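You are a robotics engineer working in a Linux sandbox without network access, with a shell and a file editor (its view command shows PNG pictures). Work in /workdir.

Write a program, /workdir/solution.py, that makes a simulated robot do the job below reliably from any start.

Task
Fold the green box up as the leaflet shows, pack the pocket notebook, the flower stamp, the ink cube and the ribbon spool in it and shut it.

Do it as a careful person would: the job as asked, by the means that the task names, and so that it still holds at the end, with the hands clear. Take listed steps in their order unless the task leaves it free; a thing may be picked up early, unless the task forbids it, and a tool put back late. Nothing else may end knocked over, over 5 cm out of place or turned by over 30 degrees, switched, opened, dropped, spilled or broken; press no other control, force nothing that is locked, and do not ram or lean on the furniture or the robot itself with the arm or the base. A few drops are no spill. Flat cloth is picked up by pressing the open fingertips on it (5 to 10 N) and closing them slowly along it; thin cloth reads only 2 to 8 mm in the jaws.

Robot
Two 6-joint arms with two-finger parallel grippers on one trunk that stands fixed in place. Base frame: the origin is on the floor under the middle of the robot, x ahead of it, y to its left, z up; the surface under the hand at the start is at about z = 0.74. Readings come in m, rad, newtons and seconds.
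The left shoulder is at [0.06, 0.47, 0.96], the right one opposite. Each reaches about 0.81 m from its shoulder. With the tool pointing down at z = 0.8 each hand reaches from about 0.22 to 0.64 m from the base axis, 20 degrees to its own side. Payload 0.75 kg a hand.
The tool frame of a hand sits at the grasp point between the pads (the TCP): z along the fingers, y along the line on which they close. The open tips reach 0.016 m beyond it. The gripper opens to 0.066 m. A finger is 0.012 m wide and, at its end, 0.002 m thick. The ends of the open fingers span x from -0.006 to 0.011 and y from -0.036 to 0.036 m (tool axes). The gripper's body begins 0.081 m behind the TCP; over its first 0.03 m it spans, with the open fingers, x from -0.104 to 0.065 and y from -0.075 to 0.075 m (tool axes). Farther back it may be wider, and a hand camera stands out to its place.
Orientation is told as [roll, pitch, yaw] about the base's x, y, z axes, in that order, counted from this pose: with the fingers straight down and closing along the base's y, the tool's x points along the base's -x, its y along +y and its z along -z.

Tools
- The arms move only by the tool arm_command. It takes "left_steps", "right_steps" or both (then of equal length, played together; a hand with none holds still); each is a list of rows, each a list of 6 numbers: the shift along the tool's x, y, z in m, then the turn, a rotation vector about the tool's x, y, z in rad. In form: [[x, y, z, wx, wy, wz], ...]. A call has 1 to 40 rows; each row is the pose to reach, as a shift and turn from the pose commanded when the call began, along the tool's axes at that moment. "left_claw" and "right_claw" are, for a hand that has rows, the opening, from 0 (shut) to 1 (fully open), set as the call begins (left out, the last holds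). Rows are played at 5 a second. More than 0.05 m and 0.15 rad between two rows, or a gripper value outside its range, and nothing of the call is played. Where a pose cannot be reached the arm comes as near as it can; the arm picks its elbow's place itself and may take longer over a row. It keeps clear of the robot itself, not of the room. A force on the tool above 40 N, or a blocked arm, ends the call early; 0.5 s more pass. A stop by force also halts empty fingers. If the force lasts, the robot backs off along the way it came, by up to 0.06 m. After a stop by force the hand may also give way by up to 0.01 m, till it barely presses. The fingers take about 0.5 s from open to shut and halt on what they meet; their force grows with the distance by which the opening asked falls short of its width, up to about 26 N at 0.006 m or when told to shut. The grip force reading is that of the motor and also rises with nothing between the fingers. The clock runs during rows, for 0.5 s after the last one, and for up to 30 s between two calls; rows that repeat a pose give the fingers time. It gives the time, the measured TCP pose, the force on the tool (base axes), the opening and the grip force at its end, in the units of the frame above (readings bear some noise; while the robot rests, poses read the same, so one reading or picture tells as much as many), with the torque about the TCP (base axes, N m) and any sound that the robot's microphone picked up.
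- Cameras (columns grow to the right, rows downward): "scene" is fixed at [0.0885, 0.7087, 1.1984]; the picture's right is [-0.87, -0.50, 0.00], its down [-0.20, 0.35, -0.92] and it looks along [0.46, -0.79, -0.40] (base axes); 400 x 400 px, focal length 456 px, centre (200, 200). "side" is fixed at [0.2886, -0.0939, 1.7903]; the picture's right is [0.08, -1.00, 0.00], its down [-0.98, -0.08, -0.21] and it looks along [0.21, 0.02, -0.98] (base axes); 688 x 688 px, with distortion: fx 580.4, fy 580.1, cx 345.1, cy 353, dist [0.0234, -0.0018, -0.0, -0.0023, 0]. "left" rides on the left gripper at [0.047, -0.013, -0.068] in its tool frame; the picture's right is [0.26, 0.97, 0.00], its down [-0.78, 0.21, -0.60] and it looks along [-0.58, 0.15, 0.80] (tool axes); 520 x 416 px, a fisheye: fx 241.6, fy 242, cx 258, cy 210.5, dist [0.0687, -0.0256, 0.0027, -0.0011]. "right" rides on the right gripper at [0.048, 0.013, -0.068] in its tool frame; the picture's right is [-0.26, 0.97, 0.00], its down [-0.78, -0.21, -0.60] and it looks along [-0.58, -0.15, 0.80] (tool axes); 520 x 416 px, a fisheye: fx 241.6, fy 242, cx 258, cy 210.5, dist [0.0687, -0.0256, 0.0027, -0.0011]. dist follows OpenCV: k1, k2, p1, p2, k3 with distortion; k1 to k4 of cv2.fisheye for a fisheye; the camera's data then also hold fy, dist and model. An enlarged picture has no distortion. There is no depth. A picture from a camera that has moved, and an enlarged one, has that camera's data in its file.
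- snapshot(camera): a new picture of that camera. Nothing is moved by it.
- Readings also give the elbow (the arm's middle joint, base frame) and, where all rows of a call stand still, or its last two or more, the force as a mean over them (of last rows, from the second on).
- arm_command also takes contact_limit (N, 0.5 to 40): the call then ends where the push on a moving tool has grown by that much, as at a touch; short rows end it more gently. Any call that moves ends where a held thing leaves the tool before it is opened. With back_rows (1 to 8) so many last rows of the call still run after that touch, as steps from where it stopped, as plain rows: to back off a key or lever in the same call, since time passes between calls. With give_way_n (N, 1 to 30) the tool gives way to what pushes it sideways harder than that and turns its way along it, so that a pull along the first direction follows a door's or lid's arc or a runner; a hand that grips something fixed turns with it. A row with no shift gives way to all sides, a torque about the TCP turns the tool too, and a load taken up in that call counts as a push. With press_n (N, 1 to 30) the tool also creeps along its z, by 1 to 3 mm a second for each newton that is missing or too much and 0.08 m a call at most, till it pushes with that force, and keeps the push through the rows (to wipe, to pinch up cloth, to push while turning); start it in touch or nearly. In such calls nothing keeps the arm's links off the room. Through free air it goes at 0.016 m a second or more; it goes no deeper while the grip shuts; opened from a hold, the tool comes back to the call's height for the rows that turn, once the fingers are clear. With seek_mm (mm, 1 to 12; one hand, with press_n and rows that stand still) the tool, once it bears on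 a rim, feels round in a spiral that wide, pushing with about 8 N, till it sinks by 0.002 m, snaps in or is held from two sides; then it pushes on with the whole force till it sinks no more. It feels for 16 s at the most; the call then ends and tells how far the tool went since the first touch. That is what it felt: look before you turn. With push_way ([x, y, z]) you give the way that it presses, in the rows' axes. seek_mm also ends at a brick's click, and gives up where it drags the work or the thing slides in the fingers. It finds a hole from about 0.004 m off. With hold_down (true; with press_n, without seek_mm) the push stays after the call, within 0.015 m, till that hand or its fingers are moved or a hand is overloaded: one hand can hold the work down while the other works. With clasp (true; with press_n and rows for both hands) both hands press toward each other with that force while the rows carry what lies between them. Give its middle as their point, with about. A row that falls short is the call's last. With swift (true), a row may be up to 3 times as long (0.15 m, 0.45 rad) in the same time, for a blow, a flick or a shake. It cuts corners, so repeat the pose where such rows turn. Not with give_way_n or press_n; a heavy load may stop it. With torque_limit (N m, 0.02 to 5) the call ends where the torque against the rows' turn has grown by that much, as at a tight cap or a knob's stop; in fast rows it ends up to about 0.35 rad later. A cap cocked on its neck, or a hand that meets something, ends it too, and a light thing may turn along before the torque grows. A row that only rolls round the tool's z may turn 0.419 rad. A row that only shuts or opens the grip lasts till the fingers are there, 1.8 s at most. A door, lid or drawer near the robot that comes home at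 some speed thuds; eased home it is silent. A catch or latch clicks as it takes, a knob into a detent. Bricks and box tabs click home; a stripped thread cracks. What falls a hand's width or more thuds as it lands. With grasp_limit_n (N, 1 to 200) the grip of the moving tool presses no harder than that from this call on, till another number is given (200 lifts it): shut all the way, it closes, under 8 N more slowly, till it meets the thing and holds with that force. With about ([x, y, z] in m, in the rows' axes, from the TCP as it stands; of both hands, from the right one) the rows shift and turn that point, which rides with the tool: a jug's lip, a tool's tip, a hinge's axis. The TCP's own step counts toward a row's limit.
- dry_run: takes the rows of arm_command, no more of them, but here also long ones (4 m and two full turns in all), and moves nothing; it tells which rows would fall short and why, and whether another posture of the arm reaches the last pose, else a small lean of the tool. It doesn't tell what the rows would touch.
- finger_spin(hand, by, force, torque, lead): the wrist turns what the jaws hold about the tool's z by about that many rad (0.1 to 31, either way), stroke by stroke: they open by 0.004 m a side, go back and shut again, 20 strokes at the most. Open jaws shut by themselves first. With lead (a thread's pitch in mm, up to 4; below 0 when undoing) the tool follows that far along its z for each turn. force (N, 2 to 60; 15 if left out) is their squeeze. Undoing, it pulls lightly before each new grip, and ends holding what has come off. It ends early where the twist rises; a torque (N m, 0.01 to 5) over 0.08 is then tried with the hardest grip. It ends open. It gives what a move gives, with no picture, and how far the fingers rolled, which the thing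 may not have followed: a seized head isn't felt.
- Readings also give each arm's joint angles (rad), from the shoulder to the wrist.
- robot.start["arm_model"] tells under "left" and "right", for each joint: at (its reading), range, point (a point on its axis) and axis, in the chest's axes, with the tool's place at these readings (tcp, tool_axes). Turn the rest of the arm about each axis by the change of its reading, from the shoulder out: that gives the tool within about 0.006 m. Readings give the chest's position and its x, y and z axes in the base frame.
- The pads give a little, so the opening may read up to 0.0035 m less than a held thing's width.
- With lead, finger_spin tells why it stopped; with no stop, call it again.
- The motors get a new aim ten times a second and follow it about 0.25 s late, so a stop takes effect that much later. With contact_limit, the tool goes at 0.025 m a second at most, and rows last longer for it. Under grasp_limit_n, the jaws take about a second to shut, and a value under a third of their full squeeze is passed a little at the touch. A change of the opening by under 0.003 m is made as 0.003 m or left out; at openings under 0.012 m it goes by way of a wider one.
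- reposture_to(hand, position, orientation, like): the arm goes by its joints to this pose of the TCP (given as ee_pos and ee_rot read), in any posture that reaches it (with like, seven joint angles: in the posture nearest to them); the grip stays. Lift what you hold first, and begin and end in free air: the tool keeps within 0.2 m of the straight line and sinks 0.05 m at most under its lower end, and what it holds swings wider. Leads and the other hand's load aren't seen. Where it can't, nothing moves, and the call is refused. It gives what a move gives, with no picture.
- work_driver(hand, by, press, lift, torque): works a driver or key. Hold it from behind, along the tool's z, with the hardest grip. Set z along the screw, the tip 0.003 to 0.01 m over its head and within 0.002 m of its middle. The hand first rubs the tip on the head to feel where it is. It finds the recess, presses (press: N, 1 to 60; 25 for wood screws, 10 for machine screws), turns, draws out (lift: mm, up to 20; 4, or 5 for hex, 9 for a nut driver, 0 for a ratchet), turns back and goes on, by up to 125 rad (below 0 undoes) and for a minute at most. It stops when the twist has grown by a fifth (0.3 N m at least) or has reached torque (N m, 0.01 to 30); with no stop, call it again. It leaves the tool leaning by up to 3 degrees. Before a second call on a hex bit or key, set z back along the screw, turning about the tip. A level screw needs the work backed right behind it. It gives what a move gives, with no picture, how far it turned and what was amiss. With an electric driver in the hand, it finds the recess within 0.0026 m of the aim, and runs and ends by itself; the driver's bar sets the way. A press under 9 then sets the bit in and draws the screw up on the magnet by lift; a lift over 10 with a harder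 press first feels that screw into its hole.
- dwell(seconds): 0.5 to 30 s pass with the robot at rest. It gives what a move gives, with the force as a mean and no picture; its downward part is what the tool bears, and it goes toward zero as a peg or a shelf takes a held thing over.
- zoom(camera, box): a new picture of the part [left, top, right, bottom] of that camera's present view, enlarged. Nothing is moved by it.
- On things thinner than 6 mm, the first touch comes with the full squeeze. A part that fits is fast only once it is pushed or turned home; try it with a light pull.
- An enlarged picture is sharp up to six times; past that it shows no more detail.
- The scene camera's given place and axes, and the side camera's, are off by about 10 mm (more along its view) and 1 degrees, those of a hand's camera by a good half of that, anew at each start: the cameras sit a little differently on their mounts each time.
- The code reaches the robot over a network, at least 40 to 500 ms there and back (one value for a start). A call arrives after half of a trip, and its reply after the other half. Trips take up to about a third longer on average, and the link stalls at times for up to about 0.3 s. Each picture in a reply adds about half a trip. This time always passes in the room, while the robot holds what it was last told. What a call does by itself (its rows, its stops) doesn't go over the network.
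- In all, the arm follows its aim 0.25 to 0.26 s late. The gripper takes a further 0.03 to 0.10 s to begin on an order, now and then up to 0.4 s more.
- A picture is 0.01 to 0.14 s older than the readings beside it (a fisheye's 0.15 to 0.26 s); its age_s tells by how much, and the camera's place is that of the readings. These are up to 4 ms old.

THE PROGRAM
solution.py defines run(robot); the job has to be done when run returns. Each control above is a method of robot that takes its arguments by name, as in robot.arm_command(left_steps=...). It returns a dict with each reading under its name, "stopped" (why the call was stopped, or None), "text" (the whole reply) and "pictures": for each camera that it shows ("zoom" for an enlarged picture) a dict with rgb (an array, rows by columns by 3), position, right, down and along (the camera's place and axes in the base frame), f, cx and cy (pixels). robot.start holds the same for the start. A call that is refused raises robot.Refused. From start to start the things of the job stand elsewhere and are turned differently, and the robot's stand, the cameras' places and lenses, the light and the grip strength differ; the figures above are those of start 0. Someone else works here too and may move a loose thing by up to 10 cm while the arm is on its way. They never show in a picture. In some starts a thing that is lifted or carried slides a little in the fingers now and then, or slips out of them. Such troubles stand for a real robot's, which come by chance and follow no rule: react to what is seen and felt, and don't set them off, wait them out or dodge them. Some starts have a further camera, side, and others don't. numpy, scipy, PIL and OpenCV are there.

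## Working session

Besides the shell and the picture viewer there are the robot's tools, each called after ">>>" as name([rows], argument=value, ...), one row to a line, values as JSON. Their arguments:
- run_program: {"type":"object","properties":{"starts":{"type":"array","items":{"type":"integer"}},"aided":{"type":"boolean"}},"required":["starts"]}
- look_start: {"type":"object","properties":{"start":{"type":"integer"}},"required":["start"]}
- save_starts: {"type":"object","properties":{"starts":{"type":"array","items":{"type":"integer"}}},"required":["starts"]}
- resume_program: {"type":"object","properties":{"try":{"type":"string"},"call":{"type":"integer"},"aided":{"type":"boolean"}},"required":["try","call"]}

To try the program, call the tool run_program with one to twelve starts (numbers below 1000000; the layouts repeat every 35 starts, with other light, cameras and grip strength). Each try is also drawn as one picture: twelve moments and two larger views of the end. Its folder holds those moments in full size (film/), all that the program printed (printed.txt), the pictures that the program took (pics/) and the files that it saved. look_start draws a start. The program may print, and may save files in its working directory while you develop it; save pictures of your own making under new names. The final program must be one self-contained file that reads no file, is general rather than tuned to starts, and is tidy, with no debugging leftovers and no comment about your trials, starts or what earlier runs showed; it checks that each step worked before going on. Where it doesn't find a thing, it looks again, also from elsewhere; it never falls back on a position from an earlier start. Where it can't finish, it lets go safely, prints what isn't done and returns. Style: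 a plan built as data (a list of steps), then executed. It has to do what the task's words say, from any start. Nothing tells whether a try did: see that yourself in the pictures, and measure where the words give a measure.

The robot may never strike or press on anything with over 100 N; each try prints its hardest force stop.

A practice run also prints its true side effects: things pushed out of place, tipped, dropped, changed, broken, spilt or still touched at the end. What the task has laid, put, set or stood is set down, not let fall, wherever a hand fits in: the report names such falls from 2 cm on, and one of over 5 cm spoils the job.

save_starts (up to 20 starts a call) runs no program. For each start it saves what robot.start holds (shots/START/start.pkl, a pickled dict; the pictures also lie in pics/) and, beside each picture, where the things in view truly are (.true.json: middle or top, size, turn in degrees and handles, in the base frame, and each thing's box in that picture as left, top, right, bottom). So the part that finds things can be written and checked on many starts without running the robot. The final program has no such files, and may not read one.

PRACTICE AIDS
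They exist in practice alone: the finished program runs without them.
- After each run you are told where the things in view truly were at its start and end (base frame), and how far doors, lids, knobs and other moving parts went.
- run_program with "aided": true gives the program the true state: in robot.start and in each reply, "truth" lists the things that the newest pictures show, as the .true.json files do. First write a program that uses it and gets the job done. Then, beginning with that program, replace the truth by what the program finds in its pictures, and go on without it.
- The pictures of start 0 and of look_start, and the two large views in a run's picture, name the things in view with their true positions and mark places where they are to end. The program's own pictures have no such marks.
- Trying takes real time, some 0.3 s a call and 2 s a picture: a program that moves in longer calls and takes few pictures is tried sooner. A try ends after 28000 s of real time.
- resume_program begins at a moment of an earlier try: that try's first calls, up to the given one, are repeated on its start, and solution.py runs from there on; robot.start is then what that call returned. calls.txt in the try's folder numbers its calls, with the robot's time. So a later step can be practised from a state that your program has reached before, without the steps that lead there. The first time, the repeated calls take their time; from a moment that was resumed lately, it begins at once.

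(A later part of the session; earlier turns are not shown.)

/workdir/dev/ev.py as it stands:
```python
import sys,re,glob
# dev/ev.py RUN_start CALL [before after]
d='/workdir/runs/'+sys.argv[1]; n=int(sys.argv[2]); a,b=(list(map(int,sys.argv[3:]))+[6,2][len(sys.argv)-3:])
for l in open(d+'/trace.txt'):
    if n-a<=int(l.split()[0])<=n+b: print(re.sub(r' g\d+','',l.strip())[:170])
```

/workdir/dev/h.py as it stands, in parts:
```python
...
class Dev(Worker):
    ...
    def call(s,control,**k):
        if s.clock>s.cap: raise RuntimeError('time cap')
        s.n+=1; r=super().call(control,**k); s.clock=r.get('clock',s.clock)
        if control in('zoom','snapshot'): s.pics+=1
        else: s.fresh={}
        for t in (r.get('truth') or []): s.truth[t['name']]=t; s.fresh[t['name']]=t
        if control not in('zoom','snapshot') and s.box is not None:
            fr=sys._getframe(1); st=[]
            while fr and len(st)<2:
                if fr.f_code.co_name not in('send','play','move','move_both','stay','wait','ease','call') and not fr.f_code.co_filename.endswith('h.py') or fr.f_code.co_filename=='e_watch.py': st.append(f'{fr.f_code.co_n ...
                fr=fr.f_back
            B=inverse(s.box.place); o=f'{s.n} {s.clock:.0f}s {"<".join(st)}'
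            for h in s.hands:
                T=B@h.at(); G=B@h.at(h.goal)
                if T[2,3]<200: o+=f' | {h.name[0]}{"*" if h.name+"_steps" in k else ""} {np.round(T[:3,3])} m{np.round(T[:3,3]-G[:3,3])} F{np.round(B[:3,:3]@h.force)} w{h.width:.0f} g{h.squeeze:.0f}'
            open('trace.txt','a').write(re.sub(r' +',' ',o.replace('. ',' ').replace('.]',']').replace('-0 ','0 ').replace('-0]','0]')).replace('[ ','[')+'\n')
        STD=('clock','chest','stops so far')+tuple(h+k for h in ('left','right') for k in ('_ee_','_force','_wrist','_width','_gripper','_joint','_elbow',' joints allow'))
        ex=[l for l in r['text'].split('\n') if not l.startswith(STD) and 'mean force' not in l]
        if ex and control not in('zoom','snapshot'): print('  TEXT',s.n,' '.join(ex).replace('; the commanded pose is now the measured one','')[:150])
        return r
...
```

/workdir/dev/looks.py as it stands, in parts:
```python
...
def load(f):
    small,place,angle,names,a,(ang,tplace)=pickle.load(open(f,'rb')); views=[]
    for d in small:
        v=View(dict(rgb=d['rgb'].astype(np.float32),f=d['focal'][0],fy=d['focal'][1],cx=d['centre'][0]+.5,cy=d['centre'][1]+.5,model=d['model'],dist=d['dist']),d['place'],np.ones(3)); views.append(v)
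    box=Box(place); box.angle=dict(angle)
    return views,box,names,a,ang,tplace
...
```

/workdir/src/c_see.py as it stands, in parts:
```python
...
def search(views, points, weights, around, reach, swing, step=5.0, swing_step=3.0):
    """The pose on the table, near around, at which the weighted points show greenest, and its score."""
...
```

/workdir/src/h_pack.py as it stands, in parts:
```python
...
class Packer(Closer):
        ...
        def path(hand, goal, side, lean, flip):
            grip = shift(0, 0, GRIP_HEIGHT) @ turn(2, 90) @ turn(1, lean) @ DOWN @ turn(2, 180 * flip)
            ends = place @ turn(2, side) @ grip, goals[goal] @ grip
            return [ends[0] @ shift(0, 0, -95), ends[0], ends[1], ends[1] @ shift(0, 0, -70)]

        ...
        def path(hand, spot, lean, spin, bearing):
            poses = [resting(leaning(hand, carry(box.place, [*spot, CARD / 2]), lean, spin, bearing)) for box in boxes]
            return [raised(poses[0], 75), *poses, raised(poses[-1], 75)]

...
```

```bash
cd /workdir; sed -i "s/STD=('clock','chest',/STD=('clock','chest','head pan',/" dev/h.py; sed -n "/^#26 /,\$p" runs/113_start47/log.txt | grep -v 'head pan' | cut -c1-170 | head -30; python3 dev/ev.py 113_start47 1213 8 24; echo; python3 dev/ev.py 113_start59 656 17 10
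```

```text
#26 shut the lid [1183 p281 2571s real 2162 cpu 247]
  way 1183 l 1.00 al=0,le=40,sw=0,sp=90
  way 1183 r 1.00 le=55,sw=0,sp=0
  look 1211 (412,-22,-0.2) err(0.9,0.2,0.0) wt=96/82 iw=86/97 lid=54/68 lf=91/83
  way 1211 r 1.00 le=50,sw=0,sp=0
  look 1241 (411,-25,-0.4) err(-0.3,-0.7,-0.0) wt=96/82 iw=86/97 bw=52 lid=56/55
  way 1241 l 1.00 al=0,le=40,sw=0,sp=0
  way 1241 r 1.00 le=55,sw=0,sp=0
  look 1267 (413,-91,-8.8) err(0.7,13.7,0.1) rs=92/89 rbe=87/99 lbe=87/100 wt=96/82 bw=86/67 lid=38/60 rlw=93/88 lf=50/26
  way 1267 r 1.00 le=50,sw=0,sp=0
  look 1304 (409,-145,-5.6) err(0.9,1.8,-0.0) rs=92/89 wt=96/82 bw=59/52 lid=47/54 rlw=110/88 llw=81/91
  way 1304 l 0.93 al=0,le=48,sw=15,sp=0
  way 1304 r 1.00 le=55,sw=0,sp=0
While trying to shut the lid: the lid catches on a wall.
  look 1338 (406,-200,-11.8) err(0.5,-0.0,0.0) wt=96/82 bw=50/50 lid=53/53
  way 1340 l 0.45 al=-25,le=48,sw=30,sp=270
  way 1340 r 1.00 le=55,sw=0,sp=0
While trying to shut the lid: the lid catches on a wall.
  look 1374 (401,-263,-10.7) err(-0.1,-0.3,0.0) wt=96/82 bw=46/47 lid=53/51 rlw=92/87
  aside pocket notebook
  way 1376 l 0.86 go=0,si=180,le=-8,fl=1
  things 1381 pn missing
  things 1386 pn missing
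  things 1391 pn(411,-221,77.2) err(0.1,1.4,-2)
While trying to shut the lid: no grip takes the pocket notebook where it belongs.
  look 1403 (402,-264,-10.7) err(0.0,-0.4,-0.1) wt=96/82 bw=47/47 lid=51/51 rlw=92/87
GAVE UP shut the lid
end [1411 p330 3114s real 2607 cpu 334]
1205 2625s lower_lid:140<shut_lid:191 | l* [-1 -1 82] m[-1 1 1] F[3 -2 5] w0
1206 2626s keep_still:339<lower_lid:143 | l* [-1 -1 81] m[-1 2 0] F[4 -4 1] w0
1207 2630s travel:145<visit:71 | l [-1 -1 81] m[-1 2 0] F[3 -3 1] w0
1208 2632s visit:72<lookout:84 | l [-1 -1 81] m[-1 2 0] F[3 -3 1] w0
1212 2641s travel:145<approach:26 | l [-3 1 81] m[-1 2 0] F[2 -1 1] w0 | r* [-1 -126 140] m[-1 -1 0] F[1 1 4] w0
1213 2642s anchor:266<approach:27 | l [-3 1 81] m[-1 2 0] F[-1 2 2] w0 | r [-2 -126 139] m[-2 -1 -1] F[-2 -1 -1] w0
1214 2643s tuck_flap:161<shut_lid:193 | l [-2 1 81] m[-1 2 0] F[-2 1 0] w0 | r* [-1 -99 117] m[-1 -1 -1] F[-7 -5 2] w0
1215 2645s settle:362<tuck_flap:162 | l [-2 1 81] m[-1 2 0] F[-2 2 0] w0 | r* [1 -99 118] m[1 -1 0] F[-6 -5 2] w0
1216 2648s tuck_flap:164<shut_lid:193 | l* [-2 0 108] m[0 1 -2] F[0 -1 -5] w0 | r* [-5 -60 121] m[-5 6 3] F[-7 -5 2] w0
1217 2649s settle:362<tuck_flap:166 | l [-2 -1 109] m[0 1 -1] F[1 0 -6] w0 | r* [-2 -63 119] m[-2 3 1] F[2 1 2] w0
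1218 2650s settle:362<tuck_flap:166 | l [-2 0 110] m[0 1 0] F[1 -1 -6] w0 | r* [-1 -65 118] m[-1 1 0] F[1 1 2] w0
1219 2651s settle:362<tuck_flap:166 | l [-1 -1 111] m[0 0 1] F[1 -1 -5] w0 | r* [0 -66 118] m[0 0 -1] F[2 1 4] w0
1220 2657s tuck_flap:167<shut_lid:193 | l* [-3 -1 65] m[-2 0 0] F[1 -1 6] w0 | r* [1 -66 106] m[1 -2 -1] F[-2 -2 4] w0
1221 2659s tuck_flap:173<shut_lid:193 | l [-3 -1 65] m[-2 0 -1] F[0 1 6] w0 | r* [-1 -124 138] m[-1 1 -2] F[8 5 -5] w0
1222 2663s travel:145<park:155 | l [-3 -1 64] m[-2 0 -1] F[0 -1 5] w0
1223 2664s anchor:266<park:156 | l [-3 -1 64] m[-2 0 -2] F[1 0 5] w0
1224 2666s lower_lid:140<shut_lid:196 | l* [-3 -1 58] m[-2 0 0] F[3 -1 8] w0
1225 2667s lower_lid:140<shut_lid:196 | l* [-3 -2 56] m[-2 -1 4] F[3 -2 11] w0
1226 2668s keep_still:339<lower_lid:143 | l* [-3 -2 56] m[-2 -1 4] F[-3 2 8] w0
1227 2669s press:30<shut_lid:197 | l* [-3 -3 56] m[-2 -1 4] F[0 -1 4] w0
1228 2670s press:31<shut_lid:197 | l* [-3 -2 56] m[-2 -1 4] F[2 -1 11] w0
1229 2672s press:32<shut_lid:197 | l* [-3 -1 54] m[-1 0 2] F[-3 1 17] w0
1230 2683s shut_lid:198<perform:191 | l [-3 -1 53] m[-1 0 2] F[-2 0 18] w0
1231 2684s let_up:35<shut_lid:200 | l* [-3 -2 54] m[-2 -1 3] F[1 -1 2] w0
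1232 2686s let_up:36<shut_lid:200 | l* [-3 -1 149] m[-2 0 -2] F[0 0 -6] w0
1233 2697s shut_lid:201<perform:191 | l [-2 -1 155] m[0 0 3] F[4 -3 -4] w0
1234 2700s travel:145<visit:71 | l* [-51 199 192] m[-1 -1 -2] F[7 -7 0] w66
1235 2701s visit:72<lookout:84 | l [-51 200 192] m[-1 0 -2] F[7 -6 0] w66
1236 2706s travel:145<visit:71 | l [-52 200 192] m[-2 1 -2] F[6 -4 0] w66
1237 2707s visit:72<lookout:84 | l [-52 200 192] m[-2 1 -2] F[5 -4 0] w66

639 1279s roll_front:326<perform:191 | l* [-38 -75 19] m[2 0 -2] F[7 -4 3] w18 | r [-37 47 2] m[-1 2 0] F[-1 -3 4] w0
640 1280s roll_front:326<perform:191 | l* [-38 -73 18] m[2 2 -3] F[8 -8 6] w20 | r* [-37 47 2] m[-1 2 -1] F[2 4 20] w0
641 1281s roll_front:326<perform:191 | l* [-38 -74 18] m[2 5 -3] F[9 -7 5] w18 | r [-37 47 2] m[-1 2 -1] F[3 5 22] w0
642 1283s roll_front:328<perform:191 | l* [-38 -78 17] m[2 1 -4] F[3 -2 10] w12 | r [-37 47 2] m[-1 2 -1] F[3 4 22] w0
643 1285s seat_inner_wall:341<roll_front:329 | l* [-38 -79 15] m[2 0 -5] F[-7 7 -13] w9 | r [-37 47 2] m[-1 2 -1] F[3 4 22] w0
644 1287s seat_inner_wall:341<roll_front:329 | l* [-38 -80 15] m[2 -1 -5] F[7 -6 7] w8 | r [-37 47 2] m[-1 2 -1] F[2 3 20] w0
645 1291s seat_inner_wall:342<roll_front:329 | l [-39 -80 15] m[2 -1 -5] F[6 -5 8] w8 | r [-38 47 2] m[-2 2 -1] F[2 3 21] w0
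646 1293s let_up:35<roll_front:331 | l [-39 -80 16] m[2 -1 -5] F[6 -4 9] w8 | r* [-38 46 2] m[-2 1 0] F[8 9 7] w0
647 1294s let_up:36<roll_front:331 | l [-39 -80 16] m[2 -1 -5] F[5 -4 9] w8 | r* [-35 46 73] m[1 1 -5] F[-1 -1 -6] w0
648 1296s lock_front:348<roll_front:332 | l* [-39 -80 16] m[2 -1 -5] F[4 -3 3] w9 | r [-36 46 74] m[0 1 -4] F[-1 -2 -5] w0
649 1305s travel:145<approach:26 | l [-39 -80 15] m[2 -1 -5] F[3 -3 4] w9 | r* [56 -50 113] m[15 45 2] F[2 2 3] w0
650 1313s travel:145<approach:26 | l [-39 -79 15] m[2 -1 -5] F[3 -3 6] w9 | r* [42 -94 107] m[1 0 -3] F[-1 0 3] w0
651 1314s anchor:266<approach:27 | l [-39 -79 15] m[2 -1 -5] F[2 -1 4] w9 | r [43 -94 105] m[2 1 -5] F[0 -1 -3] w0
652 1316s lock_front:361<roll_front:332 | l [-40 -81 15] m[0 -2 -5] F[1 -2 3] w9 | r* [38 -98 79] m[-3 -3 17] F[6 11 17] w0
653 1317s settle:362<lock_front:362 | l [-40 -81 15] m[0 -2 -5] F[1 -1 4] w9 | r* [37 -98 79] m[-4 -4 17] F[2 5 24] w0
654 1318s settle:362<lock_front:362 | l [-41 -81 15] m[0 -2 -5] F[0 -2 2] w9 | r* [37 -98 79] m[-4 -4 17] F[2 5 30] w0
655 1319s settle:362<lock_front:362 | l [-41 -81 15] m[0 -2 -5] F[1 -2 4] w9 | r* [38 -99 80] m[-3 -4 18] F[1 3 35] w0
656 1320s lock_front:363<roll_front:332 | l [-41 -81 15] m[0 -3 -5] F[10 -8 0] w9 | r* [38 -99 80] m[-4 -4 30] F[0 0 1] w0
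657 1322s let_go:170<perform:182 | l* [-40 -81 15] m[1 1 0] F[1 -1 0] w16 | r [38 -99 80] m[0 0 0] F[2 1 1] w0
658 1324s let_go:170<perform:182 | l* [-47 -79 53] m[5 2 -6] F[0 2 -7] w23 | r [38 -99 81] m[1 -1 0] F[0 1 1] w0
659 1325s anchor:266<let_go:173 | l [-48 -79 56] m[5 2 -2] F[7 -4 -3] w23 | r [38 -99 81] m[1 -1 0] F[1 1 0] w0
660 1326s let_go:170<perform:182 | l [-48 -79 57] m[5 2 -2] F[6 -4 -3] w23 | r* [38 -99 81] m[0 0 0] F[1 0 0] w0
661 1328s let_go:170<perform:182 | l [-50 -80 57] m[2 0 -2] F[3 -4 -2] w23 | r* [47 -58 93] m[1 1 -5] F[-7 -9 -6] w0
662 1329s anchor:266<let_go:173 | l [-50 -80 57] m[2 0 -2] F[5 -3 -2] w23 | r [47 -57 93] m[2 1 -5] F[-1 -2 -4] w0
663 1334s travel:145<park:155 | r [47 -57 94] m[2 1 -4] F[-1 -2 -4] w0
664 1334s anchor:266<park:156 | r [47 -58 94] m[2 1 -4] F[-1 -2 -4] w0
665 1343s travel:145<park:155
666 1344s anchor:266<park:156
```

```bash
cd /workdir; python3 dev/ev.py 113_start38 915 8 8; echo; python3 dev/ev.py 113_start37 576 3 9; echo; python3 dev/ev.py 113_start47 1252 4 10;  ls runs/113_start38/film runs/113_start38/pics | head -20; cat dev/lk.py; cat dev/looks.py
```

```text
908 1737s put:131<pack:160 | l* [-15 524 23] m[-1 0 1] F[3 -1 4] w66
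909 1738s put:133<pack:160 | l* [-14 533 5] m[0 1 1] F[1 -1 3] w66
910 1740s put:137<pack:160 | l* [-14 533 5] m[0 1 1] F[-3 1 5] w54
911 1750s put:143<pack:160 | l* [-37 47 68] m[-37 10 -1] F[-7 14 0] w54
912 1750s put:143<pack:160 | l* [2 41 68] m[2 4 -2] F[-9 16 2] w54
913 1752s settle:362<put:146 | l* [-1 36 69] m[-1 -1 0] F[-9 16 0] w54
914 1752s settle:362<put:146 | l* [0 36 69] m[0 -1 -1] F[8 -13 -5] w54
915 1753s settle:362<put:146 | l* [-1 36 70] m[-1 -1 0] F[-1 1 -6] w54
916 1755s put:147<pack:160 | l* [4 36 26] m[4 -1 11] F[1 0 10] w54
917 1756s settle:362<put:148 | l* [5 34 26] m[5 -3 11] F[-6 12 12] w54
918 1757s settle:362<put:148 | l* [5 34 26] m[5 -3 11] F[3 -3 19] w54
919 1759s set_down:112<put:149 | l* [6 32 24] m[6 -5 16] F[-8 15 24] w54
920 1760s set_down:114<put:149 | l* [0 37 4] m[0 0 -3] F[0 2 3] w63
921 1763s set_down:115<put:149 | l* [-30 39 69] m[0 2 -2] F[8 -14 -4] w63

573 1053s settle:362<take_hold:75 | l* [0 -79 27] m[0 -1 -1] F[5 -4 2] w24
574 1054s settle:362<take_hold:75 | l* [0 -79 27] m[0 0 -1] F[3 -3 2] w24
575 1057s take_hold:76<raise_back:94 | l* [0 -78 28] m[0 0 0] F[4 -2 3] w9
576 1059s raise_back:95<perform:191 | l* [0 -79 101] m[0 -1 -2] F[0 0 -6] w9
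577 1064s travel:145<approach:26 | l [0 -78 103] m[0 0 0] F[-2 1 -6] w9 | r* [0 355 107] m[0 1 -1] F[-1 0 4] w0
578 1064s anchor:266<approach:27 | l [0 -78 104] m[0 0 1] F[-2 1 -4] w9 | r [0 354 108] m[0 0 0] F[-4 0 -1] w0
579 1068s raise_back:97<perform:191 | l [-1 -79 105] m[-1 -1 2] F[-1 0 -4] w9 | r* [-1 307 18] m[-1 3 0] F[4 4 4] w0
580 1071s raise_back:98<perform:191 | l* [2 -81 28] m[2 -2 0] F[-1 1 10] w9 | r* [-1 302 16] m[-1 1 0] F[4 4 4] w0
581 1078s raise_back:99<perform:191 | l [1 -81 28] m[1 -2 0] F[0 0 10] w9
582 1088s raise_back:100<perform:191 | l [1 -81 28] m[1 -2 0] F[0 0 10] w9
583 1093s raise_back:101<perform:191 | l [1 -80 28] m[1 -2 0] F[0 -2 10] w9 | r* [2 260 172] m[2 -1 -1] F[-7 -5 -3] w0
584 1095s drop_hold:81<raise_back:103 | l* [2 -80 26] m[2 -2 -2] F[1 0 1] w24 | r [2 260 172] m[2 0 -1] F[-7 -5 -2] w0
585 1097s drop_hold:82<raise_back:103 | l* [1 -80 80] m[1 -2 -3] F[0 0 -5] w24 | r [2 260 172] m[2 0 -1] F[-6 -4 -2] w0

1249 2732s pin_front:64<shut_lid:184 | r* [-1 -58 55] m[-1 -1 -1] F[-6 -5 4] w0
1250 2734s press:30<pin_front:66 | r* [-2 -58 46] m[-2 -1 -1] F[-8 -5 7] w0
1251 2736s press:31<pin_front:66 | r* [-2 -58 46] m[-2 0 -1] F[-6 -5 10] w0
1252 2737s press:32<pin_front:66 | r* [-2 -58 46] m[-2 0 -1] F[-4 -3 12] w0
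1253 2741s travel:145<approach:26 | l* [-1 109 144] m[-1 0 0] F[3 -2 3] w0 | r [-1 -58 46] m[-1 0 -1] F[-4 -2 12] w0
1254 2742s anchor:266<approach:27 | l [-1 108 144] m[-1 0 -1] F[0 0 -2] w0 | r [-1 -58 46] m[-1 0 -1] F[-4 -4 13] w0
1255 2746s shut_lid:186<perform:191 | l* [2 -15 112] m[2 1 4] F[-8 10 5] w0 | r [-3 -60 38] m[-3 -2 -9] F[0 1 3] w0
1256 2747s keep_still:339<shut_lid:187 | l* [3 -15 111] m[3 2 4] F[3 -3 1] w0 | r [-3 -60 38] m[-3 -3 -9] F[0 1 3] w0
1257 2749s shut_lid:189<perform:191 | l [3 -15 111] m[3 2 4] F[4 -3 2] w0 | r* [-1 -95 97] m[-1 -1 -1] F[8 5 -6] w0
1258 2754s travel:145<park:155 | l [3 -15 111] m[3 2 3] F[3 -2 2] w0
1259 2755s anchor:266<park:156 | l [3 -15 111] m[3 2 3] F[3 -2 1] w0
1260 2756s lower_lid:140<shut_lid:191 | l* [5 -15 103] m[5 1 8] F[1 2 10] w0
1261 2758s lower_lid:140<shut_lid:191 | l* [7 -15 95] m[7 2 10] F[3 0 10] w0
1262 2759s keep_still:339<lower_lid:143 | l* [8 -13 92] m[8 4 7] F[-1 3 4] w0
runs/113_start38/film:
00_0s.png
01_111s.png
02_221s.png
03_549s.png
04_847s.png
05_1299s.png
06_1763s.png
07_1905s.png
08_1966s.png
09_2024s.png
10_2079s.png
11_2174s.png

runs/113_start38/pics:
000_left.json
000_left.png
000_right.json
000_right.png
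000_scene.json
import sys,glob,re
for d in sorted(glob.glob(f'/workdir/runs/{int(sys.argv[1]):03d}_start*'),key=lambda d:int(d.split('start')[1])):
    log=open(d+'/log.txt').read(); clicks={int(m[1]):m[2].count('click') for m in re.finditer(r'TEXT (\d+) (.*heard.*)',log)}
    stops={int(m[1]) for m in re.finditer(r'TEXT (\d+) .*passed its limit',log)}; o=[]; prev=0
    for l in open(d+'/trace.txt'):
        n=int(l.split()[0])
        if l.split()[2].startswith('lock_front'):
            r=[x for x in re.finditer(r'([lr])(\*?) \[(\S+) (\S+) (\S+)\] m\[(\S+) (\S+) (\S+)\] F\[(\S+) (\S+) (\S+)\] w(\d+)',l) if x[12]=='0']
            if n>prev+12 and o: o.append('\n   ')
            prev=n
            if r and int(r[0][5])<58 or n in stops: r=r[0]; o.append(f'{r[4][1:]},{r[5]}:{r[11]}'+'*'*clicks.get(n,0)+'!'*(n in stops))
    print(d.split('start')[1],' '.join(o))
import sys; sys.path.insert(0,'/workdir/dev')
from h import *
def load(f):
    small,place,angle,names,a,(ang,tplace)=pickle.load(open(f,'rb')); views=[]
    for d in small:
        v=View(dict(rgb=d['rgb'].astype(np.float32),f=d['focal'][0],fy=d['focal'][1],cx=d['centre'][0]+.5,cy=d['centre'][1]+.5,model=d['model'],dist=d['dist']),d['place'],np.ones(3)); views.append(v)
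    box=Box(place); box.angle=dict(angle)
    return views,box,names,a,ang,tplace
def errs(box,ang,tplace):
    d=apart(tplace,box.place) if tplace is not None else np.zeros(6)
    return f'd({d[0]:.0f},{d[1]:.0f},{np.degrees(d[5]):.0f}) '+' '.join(f'{short(k)}={v:.0f}/{ang[k]:.0f}' for k,v in box.angle.items() if abs(v-ang.get(k,v))>3.5)
if __name__=='__main__':
    import h as H
    for f in sys.argv[1:]:
        views,box,names,a,ang,tplace=load(f); w=Watcher.__new__(Watcher); w.box=box; t=time.time(); log=[]
        def ex(*A,orig=explain,**k):
            r=orig(*A,**k); log.append(f'{r[0]}/{r[1]}'+''.join(' '+short(n) for n in r[2])); return r
        H.explain=ex
        try: w.read_box(views,names,*a); r=''
        except Trouble: r='FAIL'
        print(f.split('runs/')[1].replace('_start','s').replace('/look_',':')[:-4],len(views),'|'.join(log),r,errs(w.box,ang,tplace),f'{time.time()-t:.0f}s',flush=True)
```

```bash
cd /workdir; cat > dev/pic.py <<'E'
"""pic.py RUN_startS lookcall[:views] ... -> dev/m.png (raw views side by side)"""
import sys; sys.path.insert(0,'/workdir/dev')
from looks import *
ims=[]
for a in sys.argv[1:]:
    if a.endswith('.png'): im=cv2.imread(a); ims.append(cv2.resize(im,(480,400))); continue
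    run,call,*sel=a.split(':'); views=load(f'/workdir/runs/{run}/look_{call}.pkl')[0]
    for i,v in enumerate(views):
        if not sel or str(i) in sel[0]: ims.append(cv2.resize(np.clip(v.rgb*1.3,0,255).astype(np.uint8)[...,::-1],(480,400)))
while len(ims)%3 and len(ims)>3: ims.append(0*ims[0])
cv2.imwrite('/workdir/dev/m.png',np.vstack([np.hstack(ims[i:i+3]) for i in range(0,len(ims),3)]))
E
python3 dev/pic.py 113_start38:902:12 113_start38:940:12 runs/113_start38/film/06_1763s.png 113_start37:593:2; ls runs/113_start37/film runs/113_start59/film
```

```text
runs/113_start37/film:
00_0s.png
01_52s.png
02_98s.png
03_157s.png
04_215s.png
05_344s.png
06_489s.png
07_711s.png
08_832s.png
09_1026s.png
10_1232s.png
11_1516s.png

runs/113_start59/film:
00_0s.png
01_58s.png
02_100s.png
03_173s.png
04_257s.png
05_381s.png
06_527s.png
07_743s.png
08_916s.png
09_1130s.png
10_1319s.png
11_1634s.png
```

View /workdir/dev/m.png

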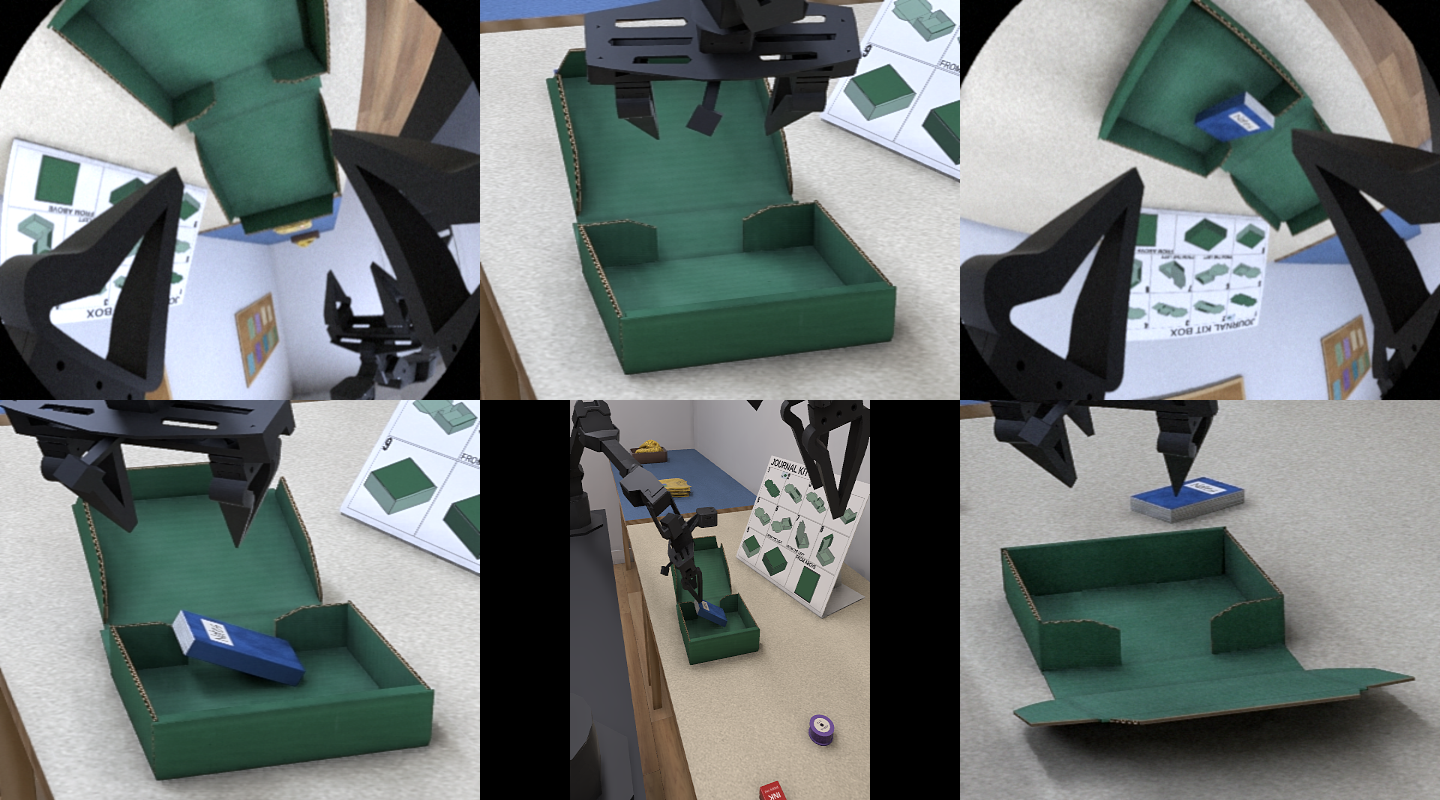

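```bash
cd /workdir; cat > /tmp/a.py <<'E'
import sys; sys.path.insert(0,'/workdir/dev'); from h import *
for d in sorted(glob.glob('/workdir/runs/11[13]_start*')):
    L=open(d+'/log.txt').read(); o=[]
    for k in (13,14,21,22):
        m=re.search(rf'^#{k} .*?\[(\d+)',L,re.M)
        if not m: continue
        n=int(m[1]); fs=sorted(int(f.split('look_')[1][:-4]) for f in glob.glob(d+'/look_*.pkl')); f=max(x for x in fs if x<=n)
        _,pl_,ang,_,_,(t,_)=pickle.load(open(f'{d}/look_{f}.pkl','rb'))
        g=lambda n:f'{t.get(n,ang[n]):.0f}'
        o.append(f'ears {g("left back ear")},{g("right back ear")}' if k in(13,21) else f'-> bw {g("back wall")} lid {g("lid")} |')
    print(d.split('/')[-1],*o)
E
python3 /tmp/a.py; sed -n "/^#7 /,/^#8 /p" runs/113_start54/log.txt | cut -c1-150; grep -B6 -A4 "jaws missed" runs/113_start{43,67,69}/log.txt | grep -E "things|While|way" | cut -c10-150
```

```text
111_start11 ears 88,85 -> bw 43 lid 3 | ears 89,88 -> bw 39 lid 2 |
111_start12
111_start13 ears 83,84 -> bw 43 lid 14 | ears 88,88 -> bw 39 lid 8 |
111_start15 ears 87,86 -> bw 43 lid 0 | ears 88,86 -> bw 39 lid 2 |
111_start16 ears 84,85 -> bw 40 lid 9 | ears 89,87 -> bw 39 lid 7 |
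111_start18 ears 83,84 -> bw 39 lid 10 | ears 89,79 -> bw 39 lid 8 |
111_start24
111_start32 ears 85,85 -> bw 42 lid 4 | ears 89,85 -> bw 39 lid 4 |
111_start4 ears 84,85 -> bw 43 lid 6 | ears 89,87 -> bw 39 lid 6 |
111_start6 ears 85,86 -> bw 42 lid 0 | ears 88,87 -> bw 39 lid 0 |
111_start7 ears 87,85 -> bw 43 lid 4 | ears 89,87 -> bw 39 lid 3 |
111_start9 ears 86,84 -> bw 43 lid 15 | ears 88,87 -> bw 39 lid 9 |
113_start35 ears 89,86 -> bw 43 lid 2 | ears 89,88 -> bw 39 lid 2 |
113_start36 ears 87,85 -> bw 40 lid 8 | ears 89,89 -> bw 39 lid 6 |
113_start37 ears 82,82
113_start38 ears 85,85 -> bw 43 lid 4 | ears 90,88 -> bw 39 lid 3 |
113_start40 ears 85,84 -> bw 43 lid 12 | ears 88,87 -> bw 39 lid 8 |
113_start43 ears 83,86 -> bw 37 lid 12 | ears 87,89 -> bw 39 lid 2 |
113_start47 ears 85,83 -> bw 42 lid 3 | ears 88,88 -> bw 39 lid 2 |
113_start54 ears 86,87 -> bw 43 lid 2 | ears 90,87 -> bw 39 lid 2 |
113_start57 ears 85,88 -> bw 42 lid 0 | ears 88,89 -> bw 39 lid -0 |
113_start59
113_start67 ears 85,86 -> bw 41 lid 6 | ears 87,87 -> bw 39 lid 6 |
113_start69 ears 85,83 -> bw 41 lid 6 | ears 87,87 -> bw 39 lid 6 |
#7 turn in the right front ear [388 p92 833s real 730 cpu 99]
  slide (392,-80,0.0)
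  way 388 r 1.00 wa=left side,al=0,le=0,fl=0
  look 409 (392,-80,0.0) err(0.7,-0.5,-0.1) 
  way 409 r 0.80 le=10,fl=0
  way 411 l 0.92 sp=(-40, 55),le=20,sp=315,be=0
While trying to turn in the right front ear: the box has been moved.
  look 430 (392,-80,0.0) err(0.8,-0.5,-0.1) rs=95/94 rfe=-42/-42
  way 432 r 0.80 le=10,fl=0
  way 434 l 0.92 sp=(-40, 55),le=20,sp=315,be=0
While trying to turn in the right front ear: the box has been moved.
  look 453 (392,-80,0.0) err(0.7,-0.9,-0.1) rs=95/94 rfe=-42/-42
  way 455 r 0.80 le=10,fl=0
  way 457 l 0.92 sp=(-40, 55),le=20,sp=315,be=0
  look 489 (391,-79,0.0) err(0.6,-0.5,-0.0) rs=93/92 rfe=85/84
#8 turn in the left back ear [489 p124 1032s real 911 cpu 124]
start43/log.txt-  way 84 l 0.97 go=1,si=0,le=0,fl=1
start43/log.txt-  things 87 pn(439,300,61.8) err(0.9,-0.4,1)
start43/log.txt:While trying to slide the blank to the middle: the jaws missed the pocket notebook.
start43/log.txt-  way 110 r 0.96 go=0,si=180,le=0,fl=0
start43/log.txt-  things 115 ic(503,-245,-122.7) err(0.1,1.0,-1)
start67/log.txt-  way 172 l 0.92 sp=(-40, 55),le=20,sp=90,be=0
start67/log.txt-  way 208 r 0.97 go=0,si=270,le=0,fl=1
start67/log.txt-  things 213 ic(430,-324,-114.1) err(0.6,-0.5,1)
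start67/log.txt:While trying to lift the left side: the jaws missed the ink cube.
start67/log.txt-  way 233 r 1.00 wa=right side,al=0,le=0,fl=0
start69/log.txt-  things 1005 pn(416,50,90.9) err(0.9,-0.1,-0)
start69/log.txt-  way 1013 r 0.98 go=0,si=0,le=0,fl=0
start69/log.txt-  things 1018 ic(291,-332,-149.1) err(-1.0,0.6,1)
start69/log.txt:While trying to pack the ribbon spool: the jaws missed the ink cube.
start69/log.txt-  way 1037 r 0.98 go=0,si=0,le=0,fl=0
start69/log.txt-  things 1042 ic(338,-385,-149.1) err(-0.9,0.6,-1)
```

```bash
cd /workdir; ls runs/113_start54/pics | wc -l; ls runs/113_start54/pics | sed -n '190,215p' | tr '\n' ' '; sed -n 411,418p runs/113_start54/calls.txt; python3 dev/ev.py 113_start59 630 8 10; python3 dev/pic.py 113_start59:614 runs/113_start59/film/10_1319s.png runs/113_start59/film/11_1634s.png
```

```text
572
1275_zoom.png 127_left.json 127_left.png 135_right.json 135_right.png 136_zoom.json 136_zoom.png 137_zoom.json 137_zoom.png 157_left.json 157_left.png 158_right.json 158_right.png 159_zoom.json 159_zoom.png 160_zoom.json 160_zoom.png 171_right.json 171_right.png 172_zoom.json 172_zoom.png 173_zoom.json 173_zoom.png 192_left.json 192_left.png 193_right.json 411 892.8 s reposture_to
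412 895.2 s arm_command
413 896.3 s reposture_to
414 896.7 s snapshot
415 897.2 s zoom
416 897.7 s zoom
417 899.6 s arm_command
418 901.6 s arm_command
622 1249s hold_down:53<with_holder:78 | r* [-34 46 8] m[2 1 0] F[2 2 4] w0
623 1250s press:30<hold_down:55 | r* [-35 46 2] m[1 1 0] F[2 3 6] w0
624 1252s press:31<hold_down:55 | r* [-35 46 2] m[1 1 -1] F[1 1 9] w0
625 1253s press:32<hold_down:55 | r* [-35 46 2] m[1 1 -1] F[2 2 17] w0
626 1256s travel:145<approach:26 | l* [-39 -135 89] m[1 2 0] F[-2 0 3] w66 | r [-35 46 2] m[1 1 -1] F[3 3 18] w0
627 1257s anchor:266<approach:27 | l [-40 -135 88] m[1 1 -1] F[0 2 -2] w66 | r [-35 46 2] m[1 1 -1] F[3 4 18] w0
628 1259s roll_front:321<perform:191 | l* [-40 -92 44] m[0 -1 0] F[7 -4 4] w66 | r [-35 46 2] m[1 1 -1] F[3 3 18] w0
629 1262s roll_front:323<perform:191 | l* [-42 -71 64] m[-2 -2 0] F[2 -7 3] w66 | r [-35 46 2] m[1 1 -1] F[3 4 18] w0
630 1263s roll_front:326<perform:191 | l* [-43 -68 58] m[-3 0 2] F[-1 -5 -6] w66 | r [-35 46 2] m[1 1 -1] F[3 3 18] w0
631 1264s roll_front:326<perform:191 | l* [-45 -69 57] m[-4 0 4] F[1 -6 0] w60 | r [-35 46 2] m[1 1 -1] F[2 3 19] w0
632 1266s roll_front:326<perform:191 | l* [-44 -67 52] m[-4 1 3] F[-2 -3 -7] w55 | r [-36 47 2] m[0 2 -1] F[3 4 19] w0
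633 1268s roll_front:326<perform:191 | l* [-45 -65 47] m[-4 1 3] F[-3 -4 -3] w49 | r [-36 47 2] m[0 2 -1] F[3 3 19] w0
634 1270s roll_front:326<perform:191 | l* [-40 -64 37] m[0 2 0] F[6 -8 4] w44 | r [-36 47 2] m[0 2 -1] F[1 3 20] w0
635 1272s roll_front:326<perform:191 | l* [-40 -67 33] m[0 1 1] F[3 -2 1] w37 | r [-36 47 2] m[0 2 -1] F[1 0 4] w0
636 1273s roll_front:326<perform:191 | l* [-41 -66 31] m[0 2 -1] F[10 -11 7] w37 | r* [-37 47 2] m[-1 2 -1] F[-1 -1 19] w0
637 1275s roll_front:326<perform:191 | l* [-40 -68 25] m[0 2 -3] F[8 -9 5] w33 | r [-37 48 2] m[-1 3 -1] F[0 1 20] w0
638 1277s roll_front:326<perform:191 | l* [-38 -71 21] m[2 3 -3] F[10 -9 6] w26 | r [-37 48 2] m[-1 3 -1] F[1 2 20] w0
639 1279s roll_front:326<perform:191 | l* [-38 -75 19] m[2 0 -2] F[7 -4 3] w18 | r [-37 47 2] m[-1 2 0] F[-1 -3 4] w0
640 1280s roll_front:326<perform:191 | l* [-38 -73 18] m[2 2 -3] F[8 -8 6] w20 | r* [-37 47 2] m[-1 2 -1] F[2 4 20] w0
```

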